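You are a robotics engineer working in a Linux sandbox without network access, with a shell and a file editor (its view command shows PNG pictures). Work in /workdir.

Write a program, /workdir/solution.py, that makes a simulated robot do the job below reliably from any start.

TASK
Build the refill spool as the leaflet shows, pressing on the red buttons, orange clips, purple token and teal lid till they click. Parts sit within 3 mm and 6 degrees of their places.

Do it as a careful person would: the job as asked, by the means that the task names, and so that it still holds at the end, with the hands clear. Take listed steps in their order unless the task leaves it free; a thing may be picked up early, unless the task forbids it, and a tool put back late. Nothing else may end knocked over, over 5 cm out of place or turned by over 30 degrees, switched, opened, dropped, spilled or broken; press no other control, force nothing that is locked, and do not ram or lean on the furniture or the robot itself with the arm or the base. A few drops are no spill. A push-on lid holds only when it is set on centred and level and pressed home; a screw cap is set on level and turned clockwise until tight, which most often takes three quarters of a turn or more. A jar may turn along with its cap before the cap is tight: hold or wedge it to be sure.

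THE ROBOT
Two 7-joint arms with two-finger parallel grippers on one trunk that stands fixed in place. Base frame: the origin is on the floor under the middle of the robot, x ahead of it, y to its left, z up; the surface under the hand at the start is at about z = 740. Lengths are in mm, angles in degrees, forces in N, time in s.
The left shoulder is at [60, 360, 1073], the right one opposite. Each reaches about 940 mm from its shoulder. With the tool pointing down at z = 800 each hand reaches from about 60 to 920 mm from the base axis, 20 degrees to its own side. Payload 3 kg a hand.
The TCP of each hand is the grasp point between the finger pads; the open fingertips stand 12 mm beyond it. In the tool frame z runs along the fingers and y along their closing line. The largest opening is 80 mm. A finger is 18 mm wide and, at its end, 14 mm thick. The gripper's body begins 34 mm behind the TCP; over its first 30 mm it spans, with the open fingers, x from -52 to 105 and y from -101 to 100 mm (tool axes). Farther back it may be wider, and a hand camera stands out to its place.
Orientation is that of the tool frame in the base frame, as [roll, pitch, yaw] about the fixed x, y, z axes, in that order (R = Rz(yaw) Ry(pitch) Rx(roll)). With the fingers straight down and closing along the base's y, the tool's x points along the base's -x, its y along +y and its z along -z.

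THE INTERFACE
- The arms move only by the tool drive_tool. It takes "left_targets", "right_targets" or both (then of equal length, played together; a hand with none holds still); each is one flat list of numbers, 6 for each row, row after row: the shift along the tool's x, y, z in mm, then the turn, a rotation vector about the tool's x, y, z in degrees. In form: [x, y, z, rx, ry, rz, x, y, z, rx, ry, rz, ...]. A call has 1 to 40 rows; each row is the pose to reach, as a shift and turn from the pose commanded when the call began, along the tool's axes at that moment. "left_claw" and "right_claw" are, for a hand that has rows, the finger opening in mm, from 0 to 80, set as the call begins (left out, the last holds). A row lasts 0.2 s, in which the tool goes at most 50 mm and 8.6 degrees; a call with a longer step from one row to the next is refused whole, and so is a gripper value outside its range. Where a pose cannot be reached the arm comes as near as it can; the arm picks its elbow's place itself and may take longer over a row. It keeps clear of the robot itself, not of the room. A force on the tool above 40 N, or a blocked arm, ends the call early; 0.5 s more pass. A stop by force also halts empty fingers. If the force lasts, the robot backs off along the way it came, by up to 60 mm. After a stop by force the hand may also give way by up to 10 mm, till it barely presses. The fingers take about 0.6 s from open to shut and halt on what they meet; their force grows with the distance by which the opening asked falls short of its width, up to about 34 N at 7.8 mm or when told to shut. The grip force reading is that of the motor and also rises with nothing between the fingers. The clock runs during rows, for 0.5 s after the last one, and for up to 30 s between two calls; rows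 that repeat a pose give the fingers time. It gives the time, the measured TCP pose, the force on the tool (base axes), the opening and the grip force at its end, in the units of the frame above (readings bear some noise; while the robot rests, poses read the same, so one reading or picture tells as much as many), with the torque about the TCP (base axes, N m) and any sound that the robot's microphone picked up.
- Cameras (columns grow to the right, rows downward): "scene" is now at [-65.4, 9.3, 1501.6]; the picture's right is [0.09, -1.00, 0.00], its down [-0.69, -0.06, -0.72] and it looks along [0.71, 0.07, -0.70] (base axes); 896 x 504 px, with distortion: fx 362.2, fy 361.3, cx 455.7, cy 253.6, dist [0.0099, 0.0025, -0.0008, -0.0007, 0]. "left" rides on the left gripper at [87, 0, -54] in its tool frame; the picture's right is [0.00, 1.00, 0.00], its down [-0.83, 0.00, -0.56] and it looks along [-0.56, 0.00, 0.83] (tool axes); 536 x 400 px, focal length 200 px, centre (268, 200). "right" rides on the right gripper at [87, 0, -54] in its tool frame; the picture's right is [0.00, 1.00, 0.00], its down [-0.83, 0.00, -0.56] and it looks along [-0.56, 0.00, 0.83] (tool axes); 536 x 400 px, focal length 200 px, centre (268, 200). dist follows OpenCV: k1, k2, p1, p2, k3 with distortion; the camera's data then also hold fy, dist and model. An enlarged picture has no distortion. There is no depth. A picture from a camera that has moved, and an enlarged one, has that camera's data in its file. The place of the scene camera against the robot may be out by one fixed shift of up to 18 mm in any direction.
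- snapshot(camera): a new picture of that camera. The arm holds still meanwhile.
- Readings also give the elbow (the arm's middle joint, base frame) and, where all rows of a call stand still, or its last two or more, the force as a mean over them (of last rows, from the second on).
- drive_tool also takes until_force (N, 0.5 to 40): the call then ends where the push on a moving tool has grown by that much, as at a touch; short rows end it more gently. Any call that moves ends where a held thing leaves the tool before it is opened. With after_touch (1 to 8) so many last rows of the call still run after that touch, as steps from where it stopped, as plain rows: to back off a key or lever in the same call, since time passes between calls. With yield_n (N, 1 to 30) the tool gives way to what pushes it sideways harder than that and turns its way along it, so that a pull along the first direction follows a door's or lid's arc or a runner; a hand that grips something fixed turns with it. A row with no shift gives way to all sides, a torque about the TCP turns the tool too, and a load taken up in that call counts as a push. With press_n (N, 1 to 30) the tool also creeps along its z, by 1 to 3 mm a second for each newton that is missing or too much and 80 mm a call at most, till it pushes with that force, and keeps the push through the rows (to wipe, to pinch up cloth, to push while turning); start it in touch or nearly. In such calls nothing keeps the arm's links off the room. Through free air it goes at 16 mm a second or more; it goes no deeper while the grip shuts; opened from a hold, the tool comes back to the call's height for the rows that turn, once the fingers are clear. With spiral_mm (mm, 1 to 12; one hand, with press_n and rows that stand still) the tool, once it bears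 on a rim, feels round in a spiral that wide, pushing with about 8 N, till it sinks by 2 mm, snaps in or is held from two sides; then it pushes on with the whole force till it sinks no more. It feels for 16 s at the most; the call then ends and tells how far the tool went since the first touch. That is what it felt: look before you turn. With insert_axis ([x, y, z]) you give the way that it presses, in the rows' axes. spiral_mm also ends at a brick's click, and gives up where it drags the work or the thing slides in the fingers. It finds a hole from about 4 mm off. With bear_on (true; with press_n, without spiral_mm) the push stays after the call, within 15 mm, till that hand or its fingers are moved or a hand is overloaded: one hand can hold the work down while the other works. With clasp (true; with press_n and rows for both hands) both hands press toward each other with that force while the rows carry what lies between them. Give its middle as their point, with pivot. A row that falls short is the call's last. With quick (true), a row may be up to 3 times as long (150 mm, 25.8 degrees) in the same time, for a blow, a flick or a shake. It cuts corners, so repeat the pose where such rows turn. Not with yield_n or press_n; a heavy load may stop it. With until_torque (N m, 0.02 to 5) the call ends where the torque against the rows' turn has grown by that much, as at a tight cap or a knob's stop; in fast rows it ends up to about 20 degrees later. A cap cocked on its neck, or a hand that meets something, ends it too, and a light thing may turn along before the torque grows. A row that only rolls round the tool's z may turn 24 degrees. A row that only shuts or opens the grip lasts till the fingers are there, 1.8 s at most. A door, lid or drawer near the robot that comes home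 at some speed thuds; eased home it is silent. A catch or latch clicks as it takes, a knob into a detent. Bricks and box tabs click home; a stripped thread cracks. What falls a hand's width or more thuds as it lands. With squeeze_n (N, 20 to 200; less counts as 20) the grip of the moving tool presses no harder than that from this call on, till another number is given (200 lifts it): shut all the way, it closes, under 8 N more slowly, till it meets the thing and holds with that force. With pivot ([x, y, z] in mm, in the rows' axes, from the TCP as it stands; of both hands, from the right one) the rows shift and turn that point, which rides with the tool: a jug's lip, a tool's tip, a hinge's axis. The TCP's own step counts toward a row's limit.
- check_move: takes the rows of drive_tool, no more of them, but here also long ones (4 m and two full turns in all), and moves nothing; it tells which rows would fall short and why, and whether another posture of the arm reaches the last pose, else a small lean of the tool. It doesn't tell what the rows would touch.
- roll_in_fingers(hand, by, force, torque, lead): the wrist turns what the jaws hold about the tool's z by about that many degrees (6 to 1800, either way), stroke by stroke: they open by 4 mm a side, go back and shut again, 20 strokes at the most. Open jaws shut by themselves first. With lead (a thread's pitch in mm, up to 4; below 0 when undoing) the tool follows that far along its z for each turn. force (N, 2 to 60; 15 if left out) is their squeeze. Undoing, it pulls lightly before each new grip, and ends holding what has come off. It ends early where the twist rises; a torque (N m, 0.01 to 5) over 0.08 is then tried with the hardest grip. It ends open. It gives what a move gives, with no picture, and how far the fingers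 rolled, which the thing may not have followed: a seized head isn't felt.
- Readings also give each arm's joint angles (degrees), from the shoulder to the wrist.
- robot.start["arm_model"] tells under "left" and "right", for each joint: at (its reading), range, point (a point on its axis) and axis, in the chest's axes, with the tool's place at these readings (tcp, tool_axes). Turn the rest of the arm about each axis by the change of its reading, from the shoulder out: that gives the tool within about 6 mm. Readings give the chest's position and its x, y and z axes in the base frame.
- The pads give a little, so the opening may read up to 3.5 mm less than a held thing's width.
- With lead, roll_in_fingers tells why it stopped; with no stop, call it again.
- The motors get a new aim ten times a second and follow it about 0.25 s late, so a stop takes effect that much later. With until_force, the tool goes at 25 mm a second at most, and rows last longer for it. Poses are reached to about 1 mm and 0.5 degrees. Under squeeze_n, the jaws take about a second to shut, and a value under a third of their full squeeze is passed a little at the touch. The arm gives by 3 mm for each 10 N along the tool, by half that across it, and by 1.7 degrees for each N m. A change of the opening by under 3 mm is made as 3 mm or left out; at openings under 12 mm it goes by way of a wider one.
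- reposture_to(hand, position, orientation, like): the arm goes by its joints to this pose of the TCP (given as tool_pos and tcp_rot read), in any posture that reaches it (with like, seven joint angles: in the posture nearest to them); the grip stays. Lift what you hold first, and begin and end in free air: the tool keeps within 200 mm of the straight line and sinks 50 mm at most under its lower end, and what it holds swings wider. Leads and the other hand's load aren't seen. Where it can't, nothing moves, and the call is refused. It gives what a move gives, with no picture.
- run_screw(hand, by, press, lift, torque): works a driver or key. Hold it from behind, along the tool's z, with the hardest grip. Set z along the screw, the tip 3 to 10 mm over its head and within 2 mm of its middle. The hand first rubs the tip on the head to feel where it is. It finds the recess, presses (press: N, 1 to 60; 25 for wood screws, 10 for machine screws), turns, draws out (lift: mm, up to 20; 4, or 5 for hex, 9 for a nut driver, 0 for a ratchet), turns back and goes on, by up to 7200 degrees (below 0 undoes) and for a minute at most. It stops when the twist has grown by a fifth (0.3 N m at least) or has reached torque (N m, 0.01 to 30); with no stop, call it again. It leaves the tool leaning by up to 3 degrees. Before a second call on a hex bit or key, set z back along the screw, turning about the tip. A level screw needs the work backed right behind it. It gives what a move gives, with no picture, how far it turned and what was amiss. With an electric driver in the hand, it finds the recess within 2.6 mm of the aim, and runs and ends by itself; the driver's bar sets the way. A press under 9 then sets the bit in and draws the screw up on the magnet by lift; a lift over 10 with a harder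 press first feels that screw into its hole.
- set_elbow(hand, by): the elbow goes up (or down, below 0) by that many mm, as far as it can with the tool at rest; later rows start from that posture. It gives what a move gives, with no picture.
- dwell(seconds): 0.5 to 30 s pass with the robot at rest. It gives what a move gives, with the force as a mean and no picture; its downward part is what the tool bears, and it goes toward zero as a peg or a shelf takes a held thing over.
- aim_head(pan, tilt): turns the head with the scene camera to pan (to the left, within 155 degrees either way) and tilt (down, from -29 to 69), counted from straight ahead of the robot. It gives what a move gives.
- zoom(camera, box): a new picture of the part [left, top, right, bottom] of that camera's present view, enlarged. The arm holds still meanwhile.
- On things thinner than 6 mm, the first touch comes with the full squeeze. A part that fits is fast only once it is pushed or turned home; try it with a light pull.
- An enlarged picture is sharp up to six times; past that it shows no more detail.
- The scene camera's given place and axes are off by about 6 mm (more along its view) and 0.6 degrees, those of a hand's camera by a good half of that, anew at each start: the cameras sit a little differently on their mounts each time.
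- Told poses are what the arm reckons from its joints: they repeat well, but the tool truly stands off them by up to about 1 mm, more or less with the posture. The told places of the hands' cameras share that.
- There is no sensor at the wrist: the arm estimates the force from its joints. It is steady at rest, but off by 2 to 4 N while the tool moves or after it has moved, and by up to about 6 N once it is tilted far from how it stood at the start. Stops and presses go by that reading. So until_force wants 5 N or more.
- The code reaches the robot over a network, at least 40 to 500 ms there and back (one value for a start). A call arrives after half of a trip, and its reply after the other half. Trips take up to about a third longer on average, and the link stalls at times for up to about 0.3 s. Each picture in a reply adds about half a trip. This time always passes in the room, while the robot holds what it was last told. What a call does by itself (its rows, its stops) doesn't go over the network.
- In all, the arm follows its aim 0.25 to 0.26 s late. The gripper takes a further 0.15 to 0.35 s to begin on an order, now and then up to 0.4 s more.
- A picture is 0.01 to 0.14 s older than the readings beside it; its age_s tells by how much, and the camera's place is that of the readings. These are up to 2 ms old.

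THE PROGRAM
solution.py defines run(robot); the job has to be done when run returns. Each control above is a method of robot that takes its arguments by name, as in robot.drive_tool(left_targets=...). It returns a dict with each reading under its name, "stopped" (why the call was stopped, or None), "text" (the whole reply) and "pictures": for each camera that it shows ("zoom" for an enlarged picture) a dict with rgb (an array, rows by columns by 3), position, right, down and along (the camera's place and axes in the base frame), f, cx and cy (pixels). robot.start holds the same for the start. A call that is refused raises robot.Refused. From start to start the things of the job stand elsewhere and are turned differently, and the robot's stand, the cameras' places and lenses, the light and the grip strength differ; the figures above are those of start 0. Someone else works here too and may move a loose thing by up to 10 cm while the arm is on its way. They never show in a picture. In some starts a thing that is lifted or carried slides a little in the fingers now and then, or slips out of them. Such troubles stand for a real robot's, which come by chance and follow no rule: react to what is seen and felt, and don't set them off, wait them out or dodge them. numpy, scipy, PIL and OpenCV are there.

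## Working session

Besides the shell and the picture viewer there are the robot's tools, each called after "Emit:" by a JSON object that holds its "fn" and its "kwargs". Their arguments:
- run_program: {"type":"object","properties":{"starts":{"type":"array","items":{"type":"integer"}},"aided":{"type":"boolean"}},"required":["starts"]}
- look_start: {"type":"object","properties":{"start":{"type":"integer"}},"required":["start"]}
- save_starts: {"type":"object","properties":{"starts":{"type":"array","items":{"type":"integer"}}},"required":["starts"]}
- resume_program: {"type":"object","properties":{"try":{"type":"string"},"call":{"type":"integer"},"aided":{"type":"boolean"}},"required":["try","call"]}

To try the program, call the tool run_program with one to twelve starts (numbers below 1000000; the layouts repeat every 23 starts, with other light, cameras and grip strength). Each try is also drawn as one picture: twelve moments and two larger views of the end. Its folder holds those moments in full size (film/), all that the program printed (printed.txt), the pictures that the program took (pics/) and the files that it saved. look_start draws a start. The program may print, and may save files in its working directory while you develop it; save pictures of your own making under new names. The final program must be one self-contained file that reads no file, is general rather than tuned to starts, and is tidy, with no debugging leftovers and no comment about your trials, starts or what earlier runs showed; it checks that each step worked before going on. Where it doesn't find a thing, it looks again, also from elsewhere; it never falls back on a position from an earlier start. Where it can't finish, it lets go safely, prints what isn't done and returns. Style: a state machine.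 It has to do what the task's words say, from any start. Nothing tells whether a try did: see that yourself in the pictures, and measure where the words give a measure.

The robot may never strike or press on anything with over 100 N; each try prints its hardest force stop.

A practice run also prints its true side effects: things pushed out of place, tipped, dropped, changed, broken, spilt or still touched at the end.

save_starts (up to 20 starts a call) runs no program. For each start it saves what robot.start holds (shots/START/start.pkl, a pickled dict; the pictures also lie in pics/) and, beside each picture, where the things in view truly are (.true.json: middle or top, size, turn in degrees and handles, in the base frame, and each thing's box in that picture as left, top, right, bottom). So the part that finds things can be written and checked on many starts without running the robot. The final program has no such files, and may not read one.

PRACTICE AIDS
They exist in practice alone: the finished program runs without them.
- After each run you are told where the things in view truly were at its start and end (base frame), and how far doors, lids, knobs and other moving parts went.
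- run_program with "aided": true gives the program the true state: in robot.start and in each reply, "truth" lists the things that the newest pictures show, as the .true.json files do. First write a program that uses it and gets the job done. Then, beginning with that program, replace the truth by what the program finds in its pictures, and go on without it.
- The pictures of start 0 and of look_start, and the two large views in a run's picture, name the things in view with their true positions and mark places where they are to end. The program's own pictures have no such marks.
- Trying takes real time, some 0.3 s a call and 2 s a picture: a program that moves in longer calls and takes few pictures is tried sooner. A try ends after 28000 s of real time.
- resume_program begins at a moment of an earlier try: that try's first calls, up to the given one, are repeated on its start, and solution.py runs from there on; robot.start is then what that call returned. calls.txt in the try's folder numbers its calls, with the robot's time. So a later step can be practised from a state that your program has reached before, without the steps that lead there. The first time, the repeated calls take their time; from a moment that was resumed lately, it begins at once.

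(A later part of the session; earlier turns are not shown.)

View /workdir/pics/m1.png

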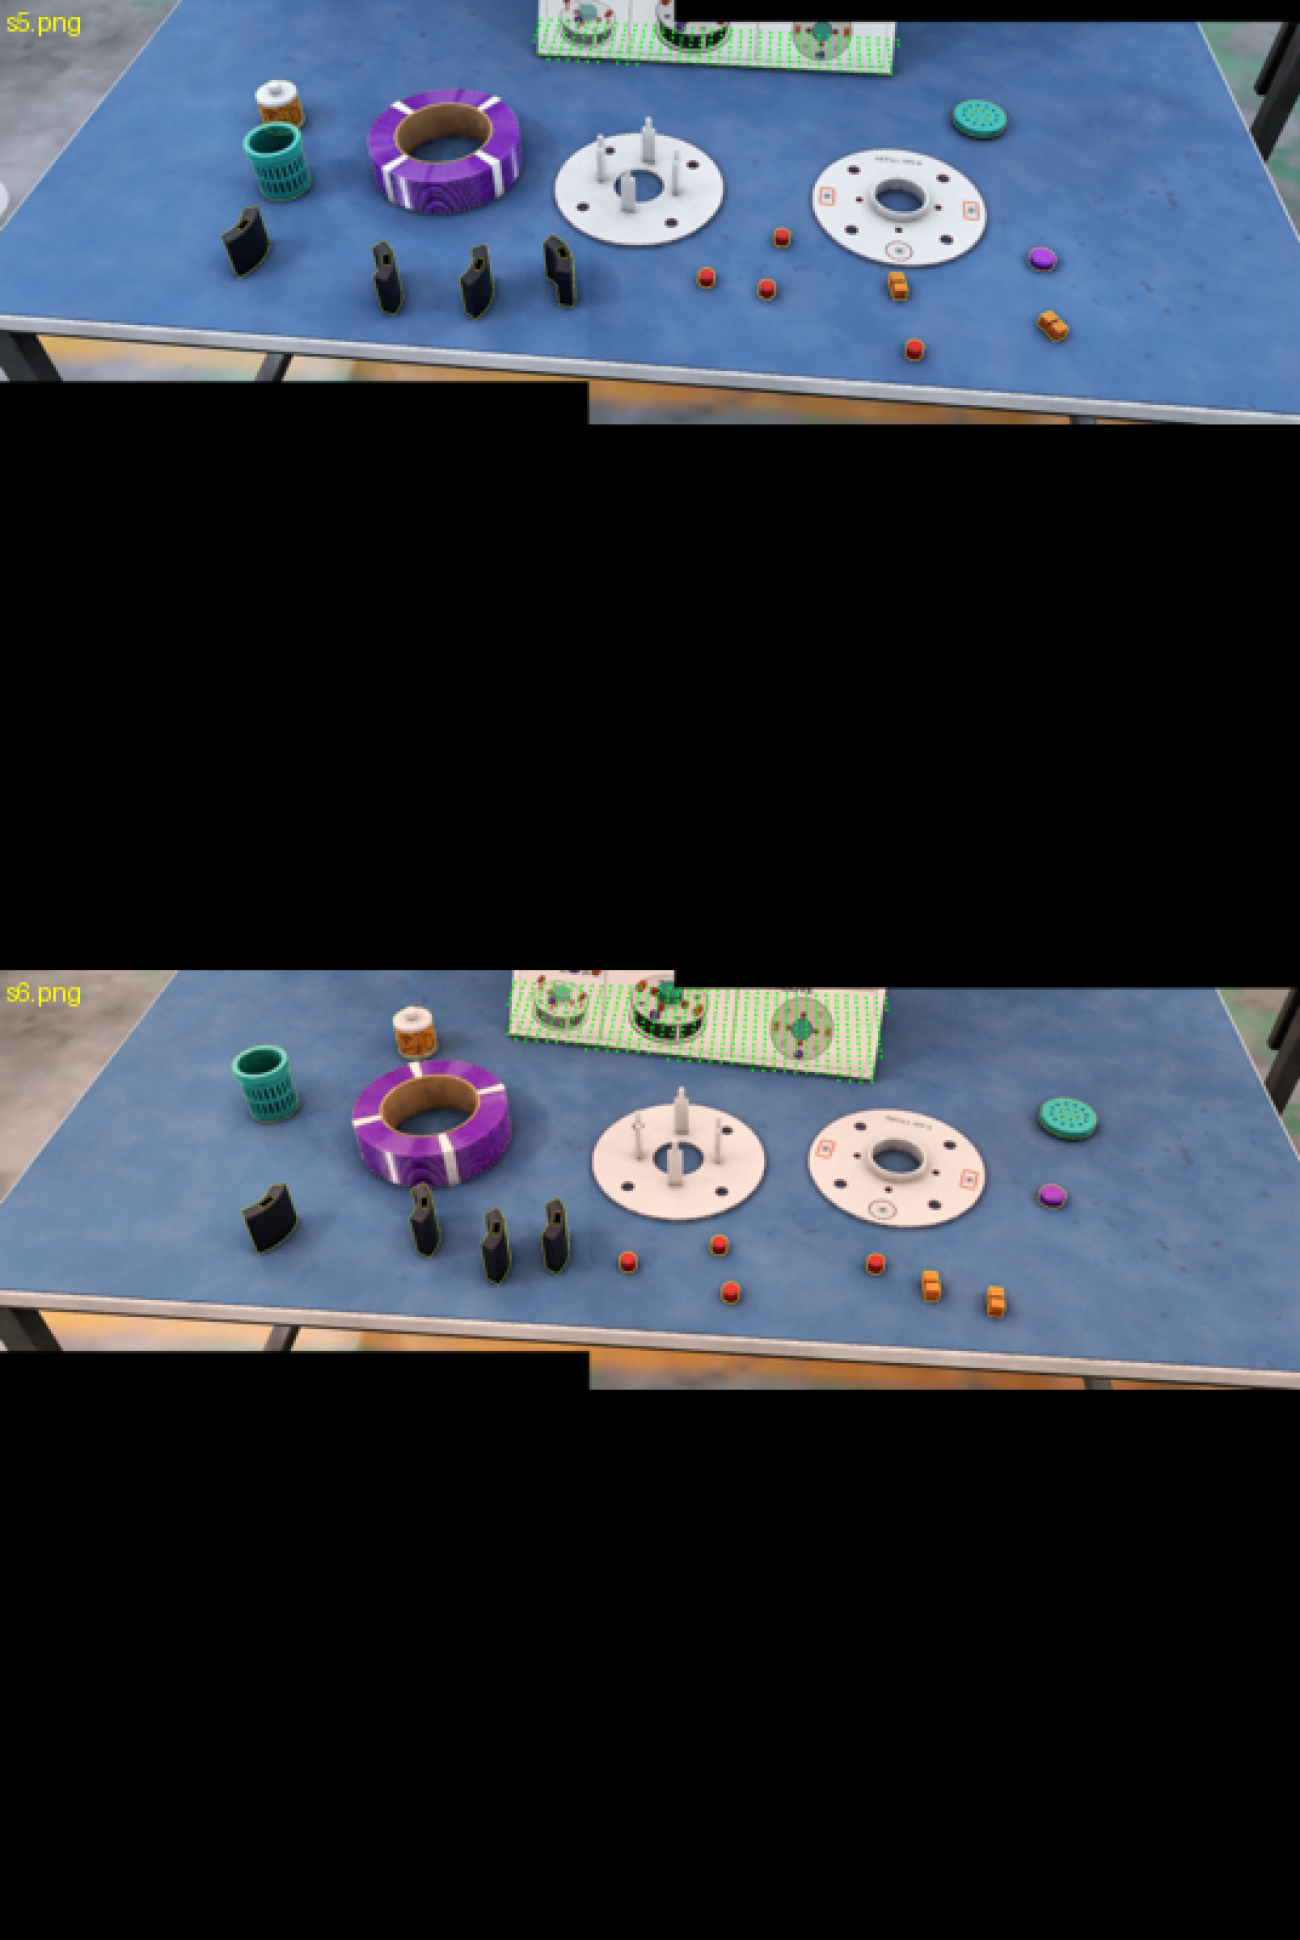

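```bash
cd /workdir && ls && wc -l src/*.py && cat src/10_basics.py src/20_parts.py
```

```text
dev
pics
runs
shots
solution.py
src
start0
   91 src/10_basics.py
  201 src/20_parts.py
  317 src/30_vision.py
  188 src/40_arm.py
  195 src/50_bench.py
  331 src/60_job.py
 1323 total
"""Build the refill spool as its leaflet shows.

A state machine takes the parts in the leaflet's order. Each part is found with the
scene camera, measured with a hand camera, carried to the spool, felt into its place,
pressed where it has to click, and checked. Lengths are in mm, angles in degrees.
"""
from dataclasses import dataclass, field
from enum import Enum, auto
from itertools import product

import cv2
import numpy as np
from scipy.spatial.transform import Rotation

UP = np.array([0.0, 0.0, 1.0])
WORK_AREA = np.array([[500, -480], [1050, 660]])    # corners of what the hands can get at


class Setback(Exception):
    """Something did not go as planned; the job looks again and makes a new plan."""


# ---------------------------------------------------------------- geometry

def vec(*values):
    return np.array(values, float)


def norm(vectors):
    return np.linalg.norm(vectors, axis=-1)


def heading(angle):
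    return vec(np.cos(np.radians(angle)), np.sin(np.radians(angle)), 0)


def bearing(vector):
    return np.degrees(np.arctan2(vector[1], vector[0]))


def wrap(angle, period=360):
    return (angle + period / 2) % period - period / 2


def spin(yaw):
    cos, sin, _ = heading(yaw)
    return np.array([[cos, -sin, 0], [sin, cos, 0], [0, 0, 1]])


def turn(rotvec):
    return cv2.Rodrigues(np.radians(np.asarray(rotvec, float)))[0]


def turn_between(first, second):
    return Rotation.from_matrix(first.T @ second).as_rotvec(degrees=True)


def pose(x, y, z, yaw=0.0):
    """A part's pose: the middle of its underside, its yaw, and its tilt about x and y."""
    return vec(x, y, z, yaw, 0, 0)


def place(points, at):
    """Points of a part's own frame in the base frame."""
    return points @ (turn([at[4], at[5], 0]) @ spin(at[3])).T + at[:3]


def compose(at, relative):
    return pose(*(at[:3] + spin(at[3]) @ relative[:3]), at[3] + relative[3])


def tool_axes(yaw, lean=0.0):
    """Fingers down, camera toward yaw; a lean swings the fingers toward the camera's side."""
    return spin(yaw) @ np.diag([1.0, -1.0, -1.0]) @ turn([0, lean, 0])


def adjust(misses, values, prior, spread, scale):
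    """Robust least squares: the values, within about spread of prior, that miss the least."""
    free = np.flatnonzero(spread)
    pull = 1 / np.asarray(spread, float)[free] ** 2
    values = values.copy()
    for _ in range(4):
        miss = misses(values)
        slope = np.column_stack([(misses(values + step) - miss) * 1e3
                                 for step in np.eye(len(values))[free] / 1e3])
        weighted = slope.T / (scale ** 2 + miss ** 2)
        values[free] -= np.linalg.solve(weighted @ slope + np.diag(pull),
                                        weighted @ miss + pull * (values - prior)[free])
    return values


# ---------------------------------------------------------------- the parts

# Weights of red, green and blue under which an edge of that colour is a step of about 1.
TINTS = {
    "white": vec(1, 0, 0) / 60,
    "dark": vec(0, 0, -1) / 30,
    "black": vec(-1, -1, -1) / 60,
    "red": vec(2, -1, -1) / 80,
    "orange": vec(1, 0, -1) / 40,
    "teal": vec(-1, 4, -3) / 90,
    "purple": vec(1, -2, 1) / 60,
}
QUARTERS = (0, 90, 180, 270)
DIAGONALS = (45, 135, 225, 315)
ALL_ROUND = tuple(range(0, 360, 15))


def ring(radius, z=0.0, count=48):
    return np.array([radius * heading(a) + z * UP for a in np.arange(count) * 360 / count])


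def turned(*profile):
    return np.vstack([ring(radius, z) for radius, z in profile])


def block(xs, ys, zs):
    return np.array(list(product(xs, ys, zs)), float)


def mark(tint, points, outward, hole):
    """Rows of a point on a level edge, the way in which its tint falls there, and the tint."""
    return np.c_[points, -outward if hole else outward, np.tile(TINTS[tint], (len(points), 1))]


def round_mark(tint, radius, centre, count, hole=False):
    return mark(tint, ring(radius, 0, count) + centre, ring(1, 0, count), hole)


def box_mark(tint, length, width, centre, yaw=0.0, hole=False):
    outward = np.repeat(ring(1, 0, 4), 6, axis=0)
    along = np.cross(UP, outward) * np.tile(np.linspace(-0.75, 0.75, 6), 4)[:, None]
    points = (outward + along) * (length / 2, width / 2, 0)
    return mark(tint, points @ spin(yaw).T + centre, outward @ spin(yaw).T, hole)


@dataclass(frozen=True)
class Grip:
    """A way to hold a part, in its own frame; the fingers close square to yaw."""
    yaw: float
    width: float
    tips: float
    x: float = 0.0
    y: float = 0.0


def wall_grips(angles, radius, width, tips):
    return [Grip(angle + side, width, tips, *(radius * heading(angle))[:2])
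            for angle in angles for side in (-90, 90)]


@dataclass(eq=False)
class Kind:
    name: str
    colours: tuple
    solids: list              # convex pieces, as their corners
    columns: list             # (x, y, radius, top) of upright cylinders that cover it
    grips: list
    entry: float              # height over its seat at which it meets what guides it
    deep_grips: list = None   # safer ones that serve only to move it about the table
    outline: str = None       # tint of its outline, where that is sharp
    marks: list = field(default_factory=list)
    symmetry: float = 0       # turn after which it looks the same; 0 if it is round
    oblong: bool = False      # whether its outline shows how it is turned
    release: float = 0        # height over its seat at which the fingers have to let go
    press_radius: float = 0   # how far from its middle the fingertips can press on it
    clicks: bool = False

    def __post_init__(self):
        corners = np.vstack(self.solids)
        self.height = corners[:, 2].max()
        self.radius = norm(corners[:, :2]).max()
        self.deep_grips = self.deep_grips or self.grips
        self.marks = np.vstack([np.empty((0, 9)), *self.marks])


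def stave_piece(first, last):
    return np.array([radius * heading(angle) + (-40, 0, z) for radius in (33.3, 47.1)
                     for angle in np.linspace(first, last, 3) for z in (0, 45.8)])


PLATE = turned((88, 0), (88, 4))
PLATE_MARKS = [round_mark("white", 88, 3.3 * UP, 96)] + [
    round_mark("white", 6.2, 66 * heading(a) + 4 * UP, 16, hole=True) for a in DIAGONALS]
BETWEEN_PINS = [angle + off for angle in DIAGONALS for off in (0, -15, 15)]

BASE = Kind(
    "post flange", ("white",),
    solids=[PLATE] + [block((37, 43), (-7, 7), (4, 62)) @ spin(a) for a in QUARTERS],
    columns=[(0, 0, 88, 4)] + [(*(40 * heading(a))[:2], 7, 62) for a in QUARTERS],
    marks=PLATE_MARKS + [round_mark("white", 25.75, 4 * UP, 24, hole=True)],
    grips=wall_grips(QUARTERS, 40, 6, 28), symmetry=90, entry=0)
STAVE = Kind(
    "hub stave", ("dark",), outline="dark",
    solids=[stave_piece(a, a + 13.9) for a in np.arange(5) * 13.9 - 34.75],
    columns=[(*(40 * heading(a) - (40, 0, 0))[:2], 7.5, 46) for a in range(-28, 29, 8)],
    marks=[box_mark("black", 6.5, 14.7, 45.8 * UP)] * 2,
    grips=[Grip(side, 15, 24, -0.6) for side in (-90, 90)], symmetry=360, oblong=True, entry=58)
COIL = Kind(
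    "refill coil", ("purple", "white"), outline="purple",
    solids=[turned((76, 0), (77.5, 1.5), (77.5, 42.5), (76, 44))], columns=[(0, 0, 78, 44)],
    marks=[round_mark("purple", 50.5, 44 * UP, 96, hole=True)] + [
        box_mark("white", 26, 9, 64 * heading(a) + 44 * UP, a)[np.r_[6:12, 18:24]]
        for a in DIAGONALS],
    grips=wall_grips(BETWEEN_PINS, 62.7, 30.5, 26), symmetry=90, entry=46, release=22,
    press_radius=63)
COLLAR = Kind(
    "collar flange", ("white",),
    solids=[PLATE, turned((29, 4), (29, 16))], columns=[(0, 0, 88, 4), (0, 0, 29, 16)],
    marks=PLATE_MARKS + [
        round_mark("white", 3.4, 40 * heading(a) + 4 * UP, 8, hole=True) for a in QUARTERS] + [
        box_mark("orange", 15.1, 26.4, vec(x, 0, 4)) for x in (-73, 73)] + [
        box_mark("orange", 12, 23.3, vec(x, 0, 4), hole=True) for x in (-73, 73)] + [
        round_mark("white", 13.15, vec(0, -70, 4), 16, hole=True),
        round_mark("white", 11.85, vec(0, -70, 4), 16)],
    grips=[Grip(a, 58, 6) for a in BETWEEN_PINS], symmetry=360, entry=12)
BUTTON = Kind(
    "lock button", ("red",), outline="red",
    solids=[turned((7.5, 0), (7.5, 11), (5.5, 13))], columns=[(0, 0, 7.5, 13)],
    grips=[Grip(a, 15, 2.5) for a in ALL_ROUND], entry=8, clicks=True)
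SLEEVE = Kind(
    "drier sleeve", ("teal",), outline="teal",
    solids=[turned((25.3, 0), (25.3, 52)), turned((28, 52), (28, 61.2), (27.3, 61.9))],
    columns=[(0, 0, 28, 62)],
    grips=[Grip(a, 56, 54.5) for a in ALL_ROUND], deep_grips=[Grip(a, 56, 46) for a in ALL_ROUND],
    entry=52)
CARTRIDGE = Kind(
    "silica gel cartridge", ("orange", "white"), outline="orange",
    solids=[turned((21.5, 0), (21.5, 41), (20.8, 41.7)), turned((7, 41), (7, 52), (6, 53))],
    columns=[(0, 0, 21.5, 42), (0, 0, 7, 53)],
    grips=[Grip(a, 14, 43.5) for a in ALL_ROUND], deep_grips=[Grip(a, 42, 15) for a in ALL_ROUND],
    entry=59, release=26)
LID = Kind(
    "vented lid", ("teal",), outline="teal",
    solids=[turned((28, 4), (28, 12), (27, 13))], columns=[(0, 0, 28, 13)],
    marks=[round_mark("teal", 1.9, 9 * heading(a) + 13 * UP, 6, hole=True)
           for a in range(0, 360, 60)],
    grips=[Grip(a, 56, 5) for a in ALL_ROUND], deep_grips=[Grip(a, 56, 2.5) for a in ALL_ROUND],
    symmetry=60, entry=4, clicks=True)
TOKEN = Kind(
    "purple token", ("purple",), outline="purple",
    solids=[turned((12.1, 0), (12.1, 8.2), (10.1, 10.2))], columns=[(0, 0, 12, 10)],
    grips=[Grip(a, 24, 2.5) for a in ALL_ROUND], entry=6, clicks=True)
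CLIP = Kind(
    "strand clip", ("orange",), outline="red",
    solids=[block((-5.8, 5.8), (-11.8, 11.8), (0.2, 12.8))],
    columns=[(0, y, 7.5, 13) for y in (-6, 0, 6)],
    grips=[Grip(a, 12 if a % 180 else 24, 2.5) for a in QUARTERS],
    symmetry=180, oblong=True, entry=6, clicks=True)

# The leaflet's steps: each kind with its seats, in the frame of the post flange.
LEAFLET = [
    (STAVE, [pose(*(40 * heading(a))[:2], 4, a) for a in QUARTERS]),
    (COIL, [pose(0, 0, 4)]),
    (COLLAR, [pose(0, 0, 50)]),
    (BUTTON, [pose(*(40 * heading(a))[:2], 54) for a in QUARTERS]),
    (SLEEVE, [pose(0, 0, 14)]),
    (CARTRIDGE, [pose(0, 0, 17.5)]),
    (LID, [pose(0, 0, 72)]),
    (TOKEN, [pose(0, -70, 54)]),
    (CLIP, [pose(-73, 0, 54), pose(73, 0, 54)]),
]


@dataclass(eq=False)
class Part:
    kind: Kind
    at: np.ndarray

    def solids(self):
        return [place(solid, self.at) for solid in self.kind.solids]

    def columns(self):
        own = np.array(self.kind.columns, float)
        tops = place(own[:, [0, 1, 3]], self.at)
        return np.c_[tops[:, :2], own[:, 2], tops[:, 2]]


def assembly(fitted):
    """The post flange with the parts that are fitted to it, as one kind to look for."""
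    parts = [Part(BASE, pose(0, 0, 0))] + fitted
    kinds = [part.kind for part in parts]
    marks = [np.c_[place(part.kind.marks[:, :3], part.at),
                   part.kind.marks[:, 3:6] @ spin(part.at[3]).T, part.kind.marks[:, 6:]]
             for part in parts if part.kind in (BASE, COLLAR)]
    pins = [turned((3, 50), (3, 60.7), (1.7, 62))[::3] + 40 * heading(a) for a in QUARTERS]
    pins_stand_out = COIL in kinds and COLLAR not in kinds
    return Kind("spool", ("white",), solids=pins, outline="white" if pins_stand_out else None,
                columns=np.vstack([part.columns() for part in parts]), marks=marks,
                grips=[], entry=0, symmetry=360 if COLLAR in kinds else 90)
```

```bash
cd /workdir && cat src/30_vision.py
```

```text
# ---------------------------------------------------------------- seeing

HUES = {"table": (213, 14), "red": (0, 11), "orange": (27, 14), "teal": (176, 18),
        "purple": (279, 26)}
# How far a fit may take each number of a pose from its guess.
UPRIGHT = vec(10, 10, 0, 20, 0, 0)
FLOATING = vec(30, 30, 30, 20, 0, 0)


def camera_axes(picture):
    axes = np.column_stack([picture["right"], picture["down"], picture["along"]])
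    return Rotation.from_matrix(axes).as_matrix()


class View:
    """A picture and its camera. Pixels that are known to show something else can be hidden."""

    def __init__(self, rgb, picture, origin, frame, mount):
        self.rgb = cv2.GaussianBlur(rgb.astype(np.float32), (0, 0), 0.9)
        self.focal, self.centre = picture["f"], vec(picture["cx"], picture["cy"]) - 0.5
        self.origin, self.frame, self.told_axes = origin, frame, camera_axes(picture)
        self.clear = np.ones(rgb.shape[:2], np.uint8)
        self.screens = np.empty((0, 4))     # upright cylinders that may stand before a part
        self.masks = {}
        self.remount(mount)

    def remount(self, mount):
        """Put the camera at a shift in the frame that carries it, and turn it off its told axes."""
        self.position = self.origin + self.frame @ mount[:3]
        self.axes = self.told_axes @ turn(mount[3:6])

    def reframe(self, origin, axes):
        """From now on, take points in another frame."""
        self.position, self.axes = (self.position - origin) @ axes, axes.T @ self.axes

    def project(self, points):
        seen = (points - self.position) @ self.axes
        return self.focal * seen[..., :2] / np.maximum(seen[..., 2:], 5) + self.centre

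    def on_level(self, pixels, z):
        rays = np.c_[(pixels - self.centre) / self.focal, np.ones(len(pixels))] @ self.axes.T
        return self.position + rays * ((z - self.position[2]) / np.minimum(rays[:, 2:], -1e-3))

    def pixels_per_mm(self, point):
        return self.focal / norm(point - self.position)

    def hide(self, solids, margin=1):
        for solid in solids:
            hull = cv2.convexHull(np.round(self.project(solid)).astype(np.int32))
            cv2.fillConvexPoly(self.clear, hull, 0)
            cv2.polylines(self.clear, [hull], True, 0, 2 * margin + 1)

    def mask(self, *colours):
        if not self.masks:
            hue, saturation, value = cv2.split(cv2.cvtColor(self.rgb / 255, cv2.COLOR_RGB2HSV))
            chroma = saturation * value
            vivid = (saturation > 0.28) & (chroma > 0.07)
            plain = {name: vivid & (abs(wrap(hue - middle)) < half)
                     for name, (middle, half) in HUES.items()}
            light = np.median(value[plain["table"]]) if plain["table"].any() else 0.5
            plain["dark"] = (value < 0.5 * light) & (chroma < 0.16 * light)
            plain["white"] = ~vivid & (value > 0.6 * light)
            plain["table"] &= ~plain["dark"]
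            self.masks = {(name,): mask.astype(np.uint8) for name, mask in plain.items()}
        if colours not in self.masks:
            self.masks[colours] = np.max([self.masks[name,] for name in colours], axis=0)
        return self.masks[colours]


def mosaic(tiles, correction):
    """One view out of several enlarged pictures of the scene camera."""
    focal = max(tile["f"] for tile in tiles)
    corners = np.array([(corner - vec(tile["cx"], tile["cy"])) * focal / tile["f"]
                        for tile in tiles for corner in ((0, 0), tile["rgb"].shape[1::-1])])
    centre = -corners.min(0) - 0.5
    size = tuple(int(side) for side in np.ptp(corners, axis=0))
    rgb = np.zeros((size[1], size[0], 3), np.uint8)
    covered = np.zeros(rgb.shape[:2], np.uint8)
    for tile in tiles:
        scale = focal / tile["f"]
        shift = centre - scale * vec(tile["cx"] - 0.5, tile["cy"] - 0.5)
        warp = np.c_[scale * np.eye(2), shift]
        cv2.warpAffine(tile["rgb"], warp, size, rgb, borderMode=cv2.BORDER_TRANSPARENT)
        covered |= cv2.warpAffine(np.ones(tile["rgb"].shape[:2], np.uint8), warp, size)
    view = View(rgb, tiles[0], np.array(tiles[0]["position"], float), np.eye(3), correction)
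    view.focal, view.centre = focal, centre
    view.clear &= covered
    return view


def zoom_box(picture, points):
    """The box of a camera's whole picture that holds these points, with the picture's shape."""
    seen = (points - picture["position"]) @ camera_axes(picture)
    pixels = picture["f"] * seen[:, :2] / np.maximum(seen[:, 2:], 5) + (picture["cx"], picture["cy"])
    size = vec(*picture["rgb"].shape[1::-1])
    low, high = np.clip(pixels.min(0), 0, size), np.clip(pixels.max(0), 0, size)
    half = size / 2 * max(((high - low) / size).max(), 1 / 6)
    middle = np.clip((low + high) / 2, half, size - half)
    return [int(round(side)) for side in np.r_[middle - half, middle + half]]


def lookup(image, pixels):
    """The image's values at an array of rows by columns by (u, v); 0 outside the picture."""
    if not pixels.size:
        return np.zeros(pixels.shape[:2] + image.shape[2:], image.dtype)
    how = cv2.INTER_NEAREST if image.dtype == np.uint8 else cv2.INTER_LINEAR
    return cv2.remap(image, pixels.astype(np.float32), None, how)


def silhouette(view, kind, at, count):
    """Points of the part's own frame along its outline in the view, and the outward normals."""
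    rims = []
    for solid in kind.solids:
        pixels = view.project(place(solid, at))
        order = cv2.convexHull(pixels.astype(np.float32), returnPoints=False)[:, 0]
        order = np.append(order, order[0])
        sides = np.diff(pixels[order], axis=0)
        normals = sides[:, ::-1] * (1, -1) / np.maximum(norm(sides), 1e-6)[:, None]
        rims.append((solid[order], pixels[order], normals, np.r_[0, np.cumsum(norm(sides))]))
    spacing = max(rim[3][-1] for rim in rims) / count
    points, outward = [], []
    for corners, _, normals, run in rims:
        stations = np.arange(spacing / 2, run[-1], spacing)
        own = np.column_stack([np.interp(stations, run, axis) for axis in corners.T])
        normal = normals[np.searchsorted(run, stations) - 1]
        beyond = view.project(place(own, at)) + 0.5 * normal
        free = np.ones(len(own), bool)
        for _, pixels, walls, _ in rims:
            free &= (beyond @ walls.T - (pixels[:-1] * walls).sum(1)).max(1) > 0
        points.append(own[free])
        outward.append(normal[free])
    return np.vstack(points), np.vstack(outward)


def screened(points, eye, columns):
    """Which of the points lie behind upright cylinders, seen from the eye."""
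    ray = (eye - points)[:, None]
    toward = columns[:, :2] - points[:, None, :2]
    above = columns[:, 3] - points[:, 2:]
    nearest = (toward * ray[..., :2]).sum(2) / np.maximum(norm(ray[..., :2]) ** 2, 1e-6)
    nearest = np.clip(nearest, 0, above / ray[..., 2])
    return ((norm(toward - nearest[..., None] * ray[..., :2]) < columns[:, 2]) & (above > 1)).any(1)


def edges(view, kind, at):
    """The part's edges in the view: points of its own frame, normals in the picture, tints."""
    shown = ~screened(place(kind.marks[:, :3], at), view.position, Part(kind, at).columns())
    points, outward, tints = np.split(kind.marks[shown], 3, axis=1)
    along = view.project(place(points + 0.01 * np.cross(UP, outward), at))
    along -= view.project(place(points, at))
    normals = along[:, ::-1] * (-1, 1) / np.maximum(norm(along), 1e-9)[:, None]
    if kind.outline:
        rim, rim_normals = silhouette(view, kind, at, 90)
        points, normals = np.vstack([points, rim]), np.vstack([normals, rim_normals])
        tints = np.vstack([tints, np.tile(TINTS[kind.outline], (len(rim), 1))])
    shown = ~screened(place(points, at), view.position, view.screens)
    return points[shown], normals[shown], tints[shown]


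def edge_scores(view, kind, at, shifts, step):
    """How well the part's edges show in the view, for each of the shifts from this pose."""
    points, normals, tints = edges(view, kind, at)
    pixels = view.project(place(points, at) + shifts[:, None])
    aside = normals * max(1.2, 0.8 * step * view.pixels_per_mm(at[:3]))
    inner, outer = pixels - aside, pixels + aside
    rise = ((lookup(view.rgb, inner) - lookup(view.rgb, outer)) * tints).sum(2)
    return share(np.clip(rise, 0, 1), lookup(view.clear, inner) & lookup(view.clear, outer))


def patch_scores(view, kind, at, shifts, step):
    """How well the part's outline bounds its colours against the table, for each shift."""
    points, normals = silhouette(view, kind, at, 40)
    pixels = view.project(place(points, at) + shifts[:, None])
    aside = normals * max(1.5, 0.8 * step * view.pixels_per_mm(at[:3]))
    inner, outer = pixels - aside, pixels + aside
    fits = lookup(view.mask(*kind.colours), inner) & lookup(view.mask("table"), outer)
    return share(fits, lookup(view.clear, inner) & lookup(view.clear, outer))


def share(good, clear):
    """The good share of the samples in each row, where a hidden one counts a quarter."""
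    return (good * clear).sum(-1) / np.maximum((0.25 + 0.75 * clear).sum(-1), 1)


def search(view, kind, around, reach, step, turns=(0,), scores=edge_scores):
    """The best score and pose on a grid of shifts and turns."""
    line = np.arange(-(reach // step), reach // step + 1) * step
    shifts = block(line, line, [0])
    best = 0, around
    for yaw in turns:
        at = around + pose(0, 0, 0, yaw)
        score = scores(view, kind, at, shifts, step)
        if score.max() > best[0]:
            best = score.max(), at + pose(*shifts[score.argmax()])
    return best


class Match:
    """Where the edges of a part show in a view, looked for within reach pixels of a pose."""

    def __init__(self, view, kind, at, reach):
        points, normals, tints = edges(view, kind, at)
        pixels = view.project(place(points, at))
        offsets = np.arange(-np.ceil(reach) - 2, np.ceil(reach) + 3)
        path = pixels[:, None] + normals[:, None] * offsets[:, None]
        level = (lookup(view.rgb, path) * tints[:, None]).sum(2)
        fall = level[:, :-2] - level[:, 2:]
        peaks = (fall[:, 1:-1] >= fall[:, :-2]) & (fall[:, 1:-1] > fall[:, 2:])
        nearness = np.exp(-0.5 * (offsets[2:-2] / reach) ** 2)
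        index = (peaks * fall[:, 1:-1] * nearness).argmax(1)
        row = np.arange(len(points))
        before, peak, after = (fall[row, index + k] for k in range(3))
        offset = offsets[index + 2] + (after - before) / np.maximum(
            2 * (2 * peak - before - after), 1e-6)
        self.view = view
        self.clear = lookup(view.clear, path).all(1)
        self.good = self.clear & peaks[row, index] & (peak > 0.2)
        self.points, self.normals = points[self.good], normals[self.good]
        self.pixels = (pixels + normals * offset[:, None])[self.good]

    def misses(self, at):
        return ((self.view.project(place(self.points, at)) - self.pixels) * self.normals).sum(1)

    def quality(self, at):
        near = self.good.copy()
        near[near] = abs(self.misses(at)) < max(1, 0.4 * self.view.pixels_per_mm(at[:3]))
        return share(near, self.clear)


def refine(view, kind, at, slack, spread, prior=None):
    """The pose that fits the edges best, starting up to slack mm off, and the fit's quality."""
    prior = at if prior is None else prior
    spread = np.array(spread, float) * (1, 1, 1, kind.symmetry > 0, 1, 1)
    scale = view.pixels_per_mm(at[:3])
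    for reach in (slack, slack / 2, slack / 4, 0.4, 0.4):
        reach = max(reach * scale, 2)
        match = Match(view, kind, at, reach)
        at = adjust(match.misses, at, prior, spread, reach / 4)
    return match.quality(at), at


def locate(view, kind, around, reach, spread=UPRIGHT, swing=12):
    """The quality and pose of the best fit within reach and swing of a guess."""
    turns = range(-swing, swing + 1, 6) if kind.oblong else (0,)
    at = search(view, kind, around, reach, np.clip(reach / 10, 1.5, 4), turns)[1]
    if kind.symmetry and not kind.oblong:
        at = refine(view, kind, at, 5, spread * (1, 1, 1, 0, 1, 1))[1]
        at = search(view, kind, at, 0, 1.5, range(-swing, swing + 1, 2))[1]
    return refine(view, kind, at, 2.5, spread)


def orient(view, kind, at, spread=UPRIGHT):
    """The best fit close to a place, whichever way round the part is."""
    period, swing = (180, 18) if kind.oblong else (90, 46)
    fits = [locate(view, kind, at + pose(0, 0, 0, yaw), 8, spread, swing)
            for yaw in range(0, kind.symmetry or 1, period)]
    return max(fits, key=lambda fit: fit[0])


def detect(view, kind, count, table, spread=UPRIGHT):
    """Up to count parts of a kind that stand on the table, the likeliest first."""
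    cell, step = 60, 3
    turns = range(0, kind.symmetry, 15) if kind.oblong else (0,)
    beside_table = cv2.dilate(view.mask("table"), np.ones((13, 13)))
    rows, columns = np.nonzero(view.mask(kind.colours[0]) & view.clear & beside_table)
    spots = view.on_level(np.c_[columns, rows], table + kind.height / 2)[:, :2]
    spots = spots[((spots > WORK_AREA[0]) & (spots < WORK_AREA[1])).all(1)]
    cells, sizes = np.unique(np.round(spots / cell) * cell, axis=0, return_counts=True)
    cells = [pose(*spot, table) for spot, size in zip(cells, sizes)
             if size > 15 * view.pixels_per_mm(vec(*spot, table))]

    def best_in(spot):
        return search(view, kind, spot, 0.7 * cell, step, turns, patch_scores)

    best, found = [best_in(spot) for spot in cells], []
    while best and len(found) < count:
        score, at = max(best, key=lambda fit: fit[0])
        if score < 0.45:
            break
        found.append(Part(kind, orient(view, kind, at, spread)[1]))
        view.hide(Part(kind, at).solids() + found[-1].solids())
        best = [best_in(spot) if norm((fit[1] - at)[:2]) < 2 * kind.radius + cell else fit
                for spot, fit in zip(cells, best)]
    return found


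def sighting(view, part, reach):
    """The part's edges in the view of a camera that is not calibrated yet, and its seeming pose."""
    quality, at = locate(view, part.kind, part.at, reach, FLOATING)
    if quality < 0.5:
        raise Setback(f"the {part.kind.name} is not where it was seen")
    return Match(view, part.kind, at, 2), at


def calibrate(sightings, mount, spread, pose_spread):
    """The camera's mount that best explains pairs of a match and its part, and how well it does.

    The parts' poses are adjusted along with it, within pose_spread.
    """
    parts = list(dict.fromkeys(part for _, part in sightings))
    prior = np.concatenate([mount] + [part.at for part in parts])
    spread = np.concatenate([spread] + [pose_spread] * len(parts))

    def misses(values):
        for part, at in zip(parts, values[6:].reshape(-1, 6)):
            part.at = at.copy()
        for match, _ in sightings:
            match.view.remount(values)
        return np.concatenate([match.misses(part.at) for match, part in sightings])

    values = prior
    for scale in (30, 8, 2, 0.5):
        values = adjust(misses, values, prior, spread, scale)
    misses(values)
    return values[:6], min(match.quality(part.at) for match, part in sightings)
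```

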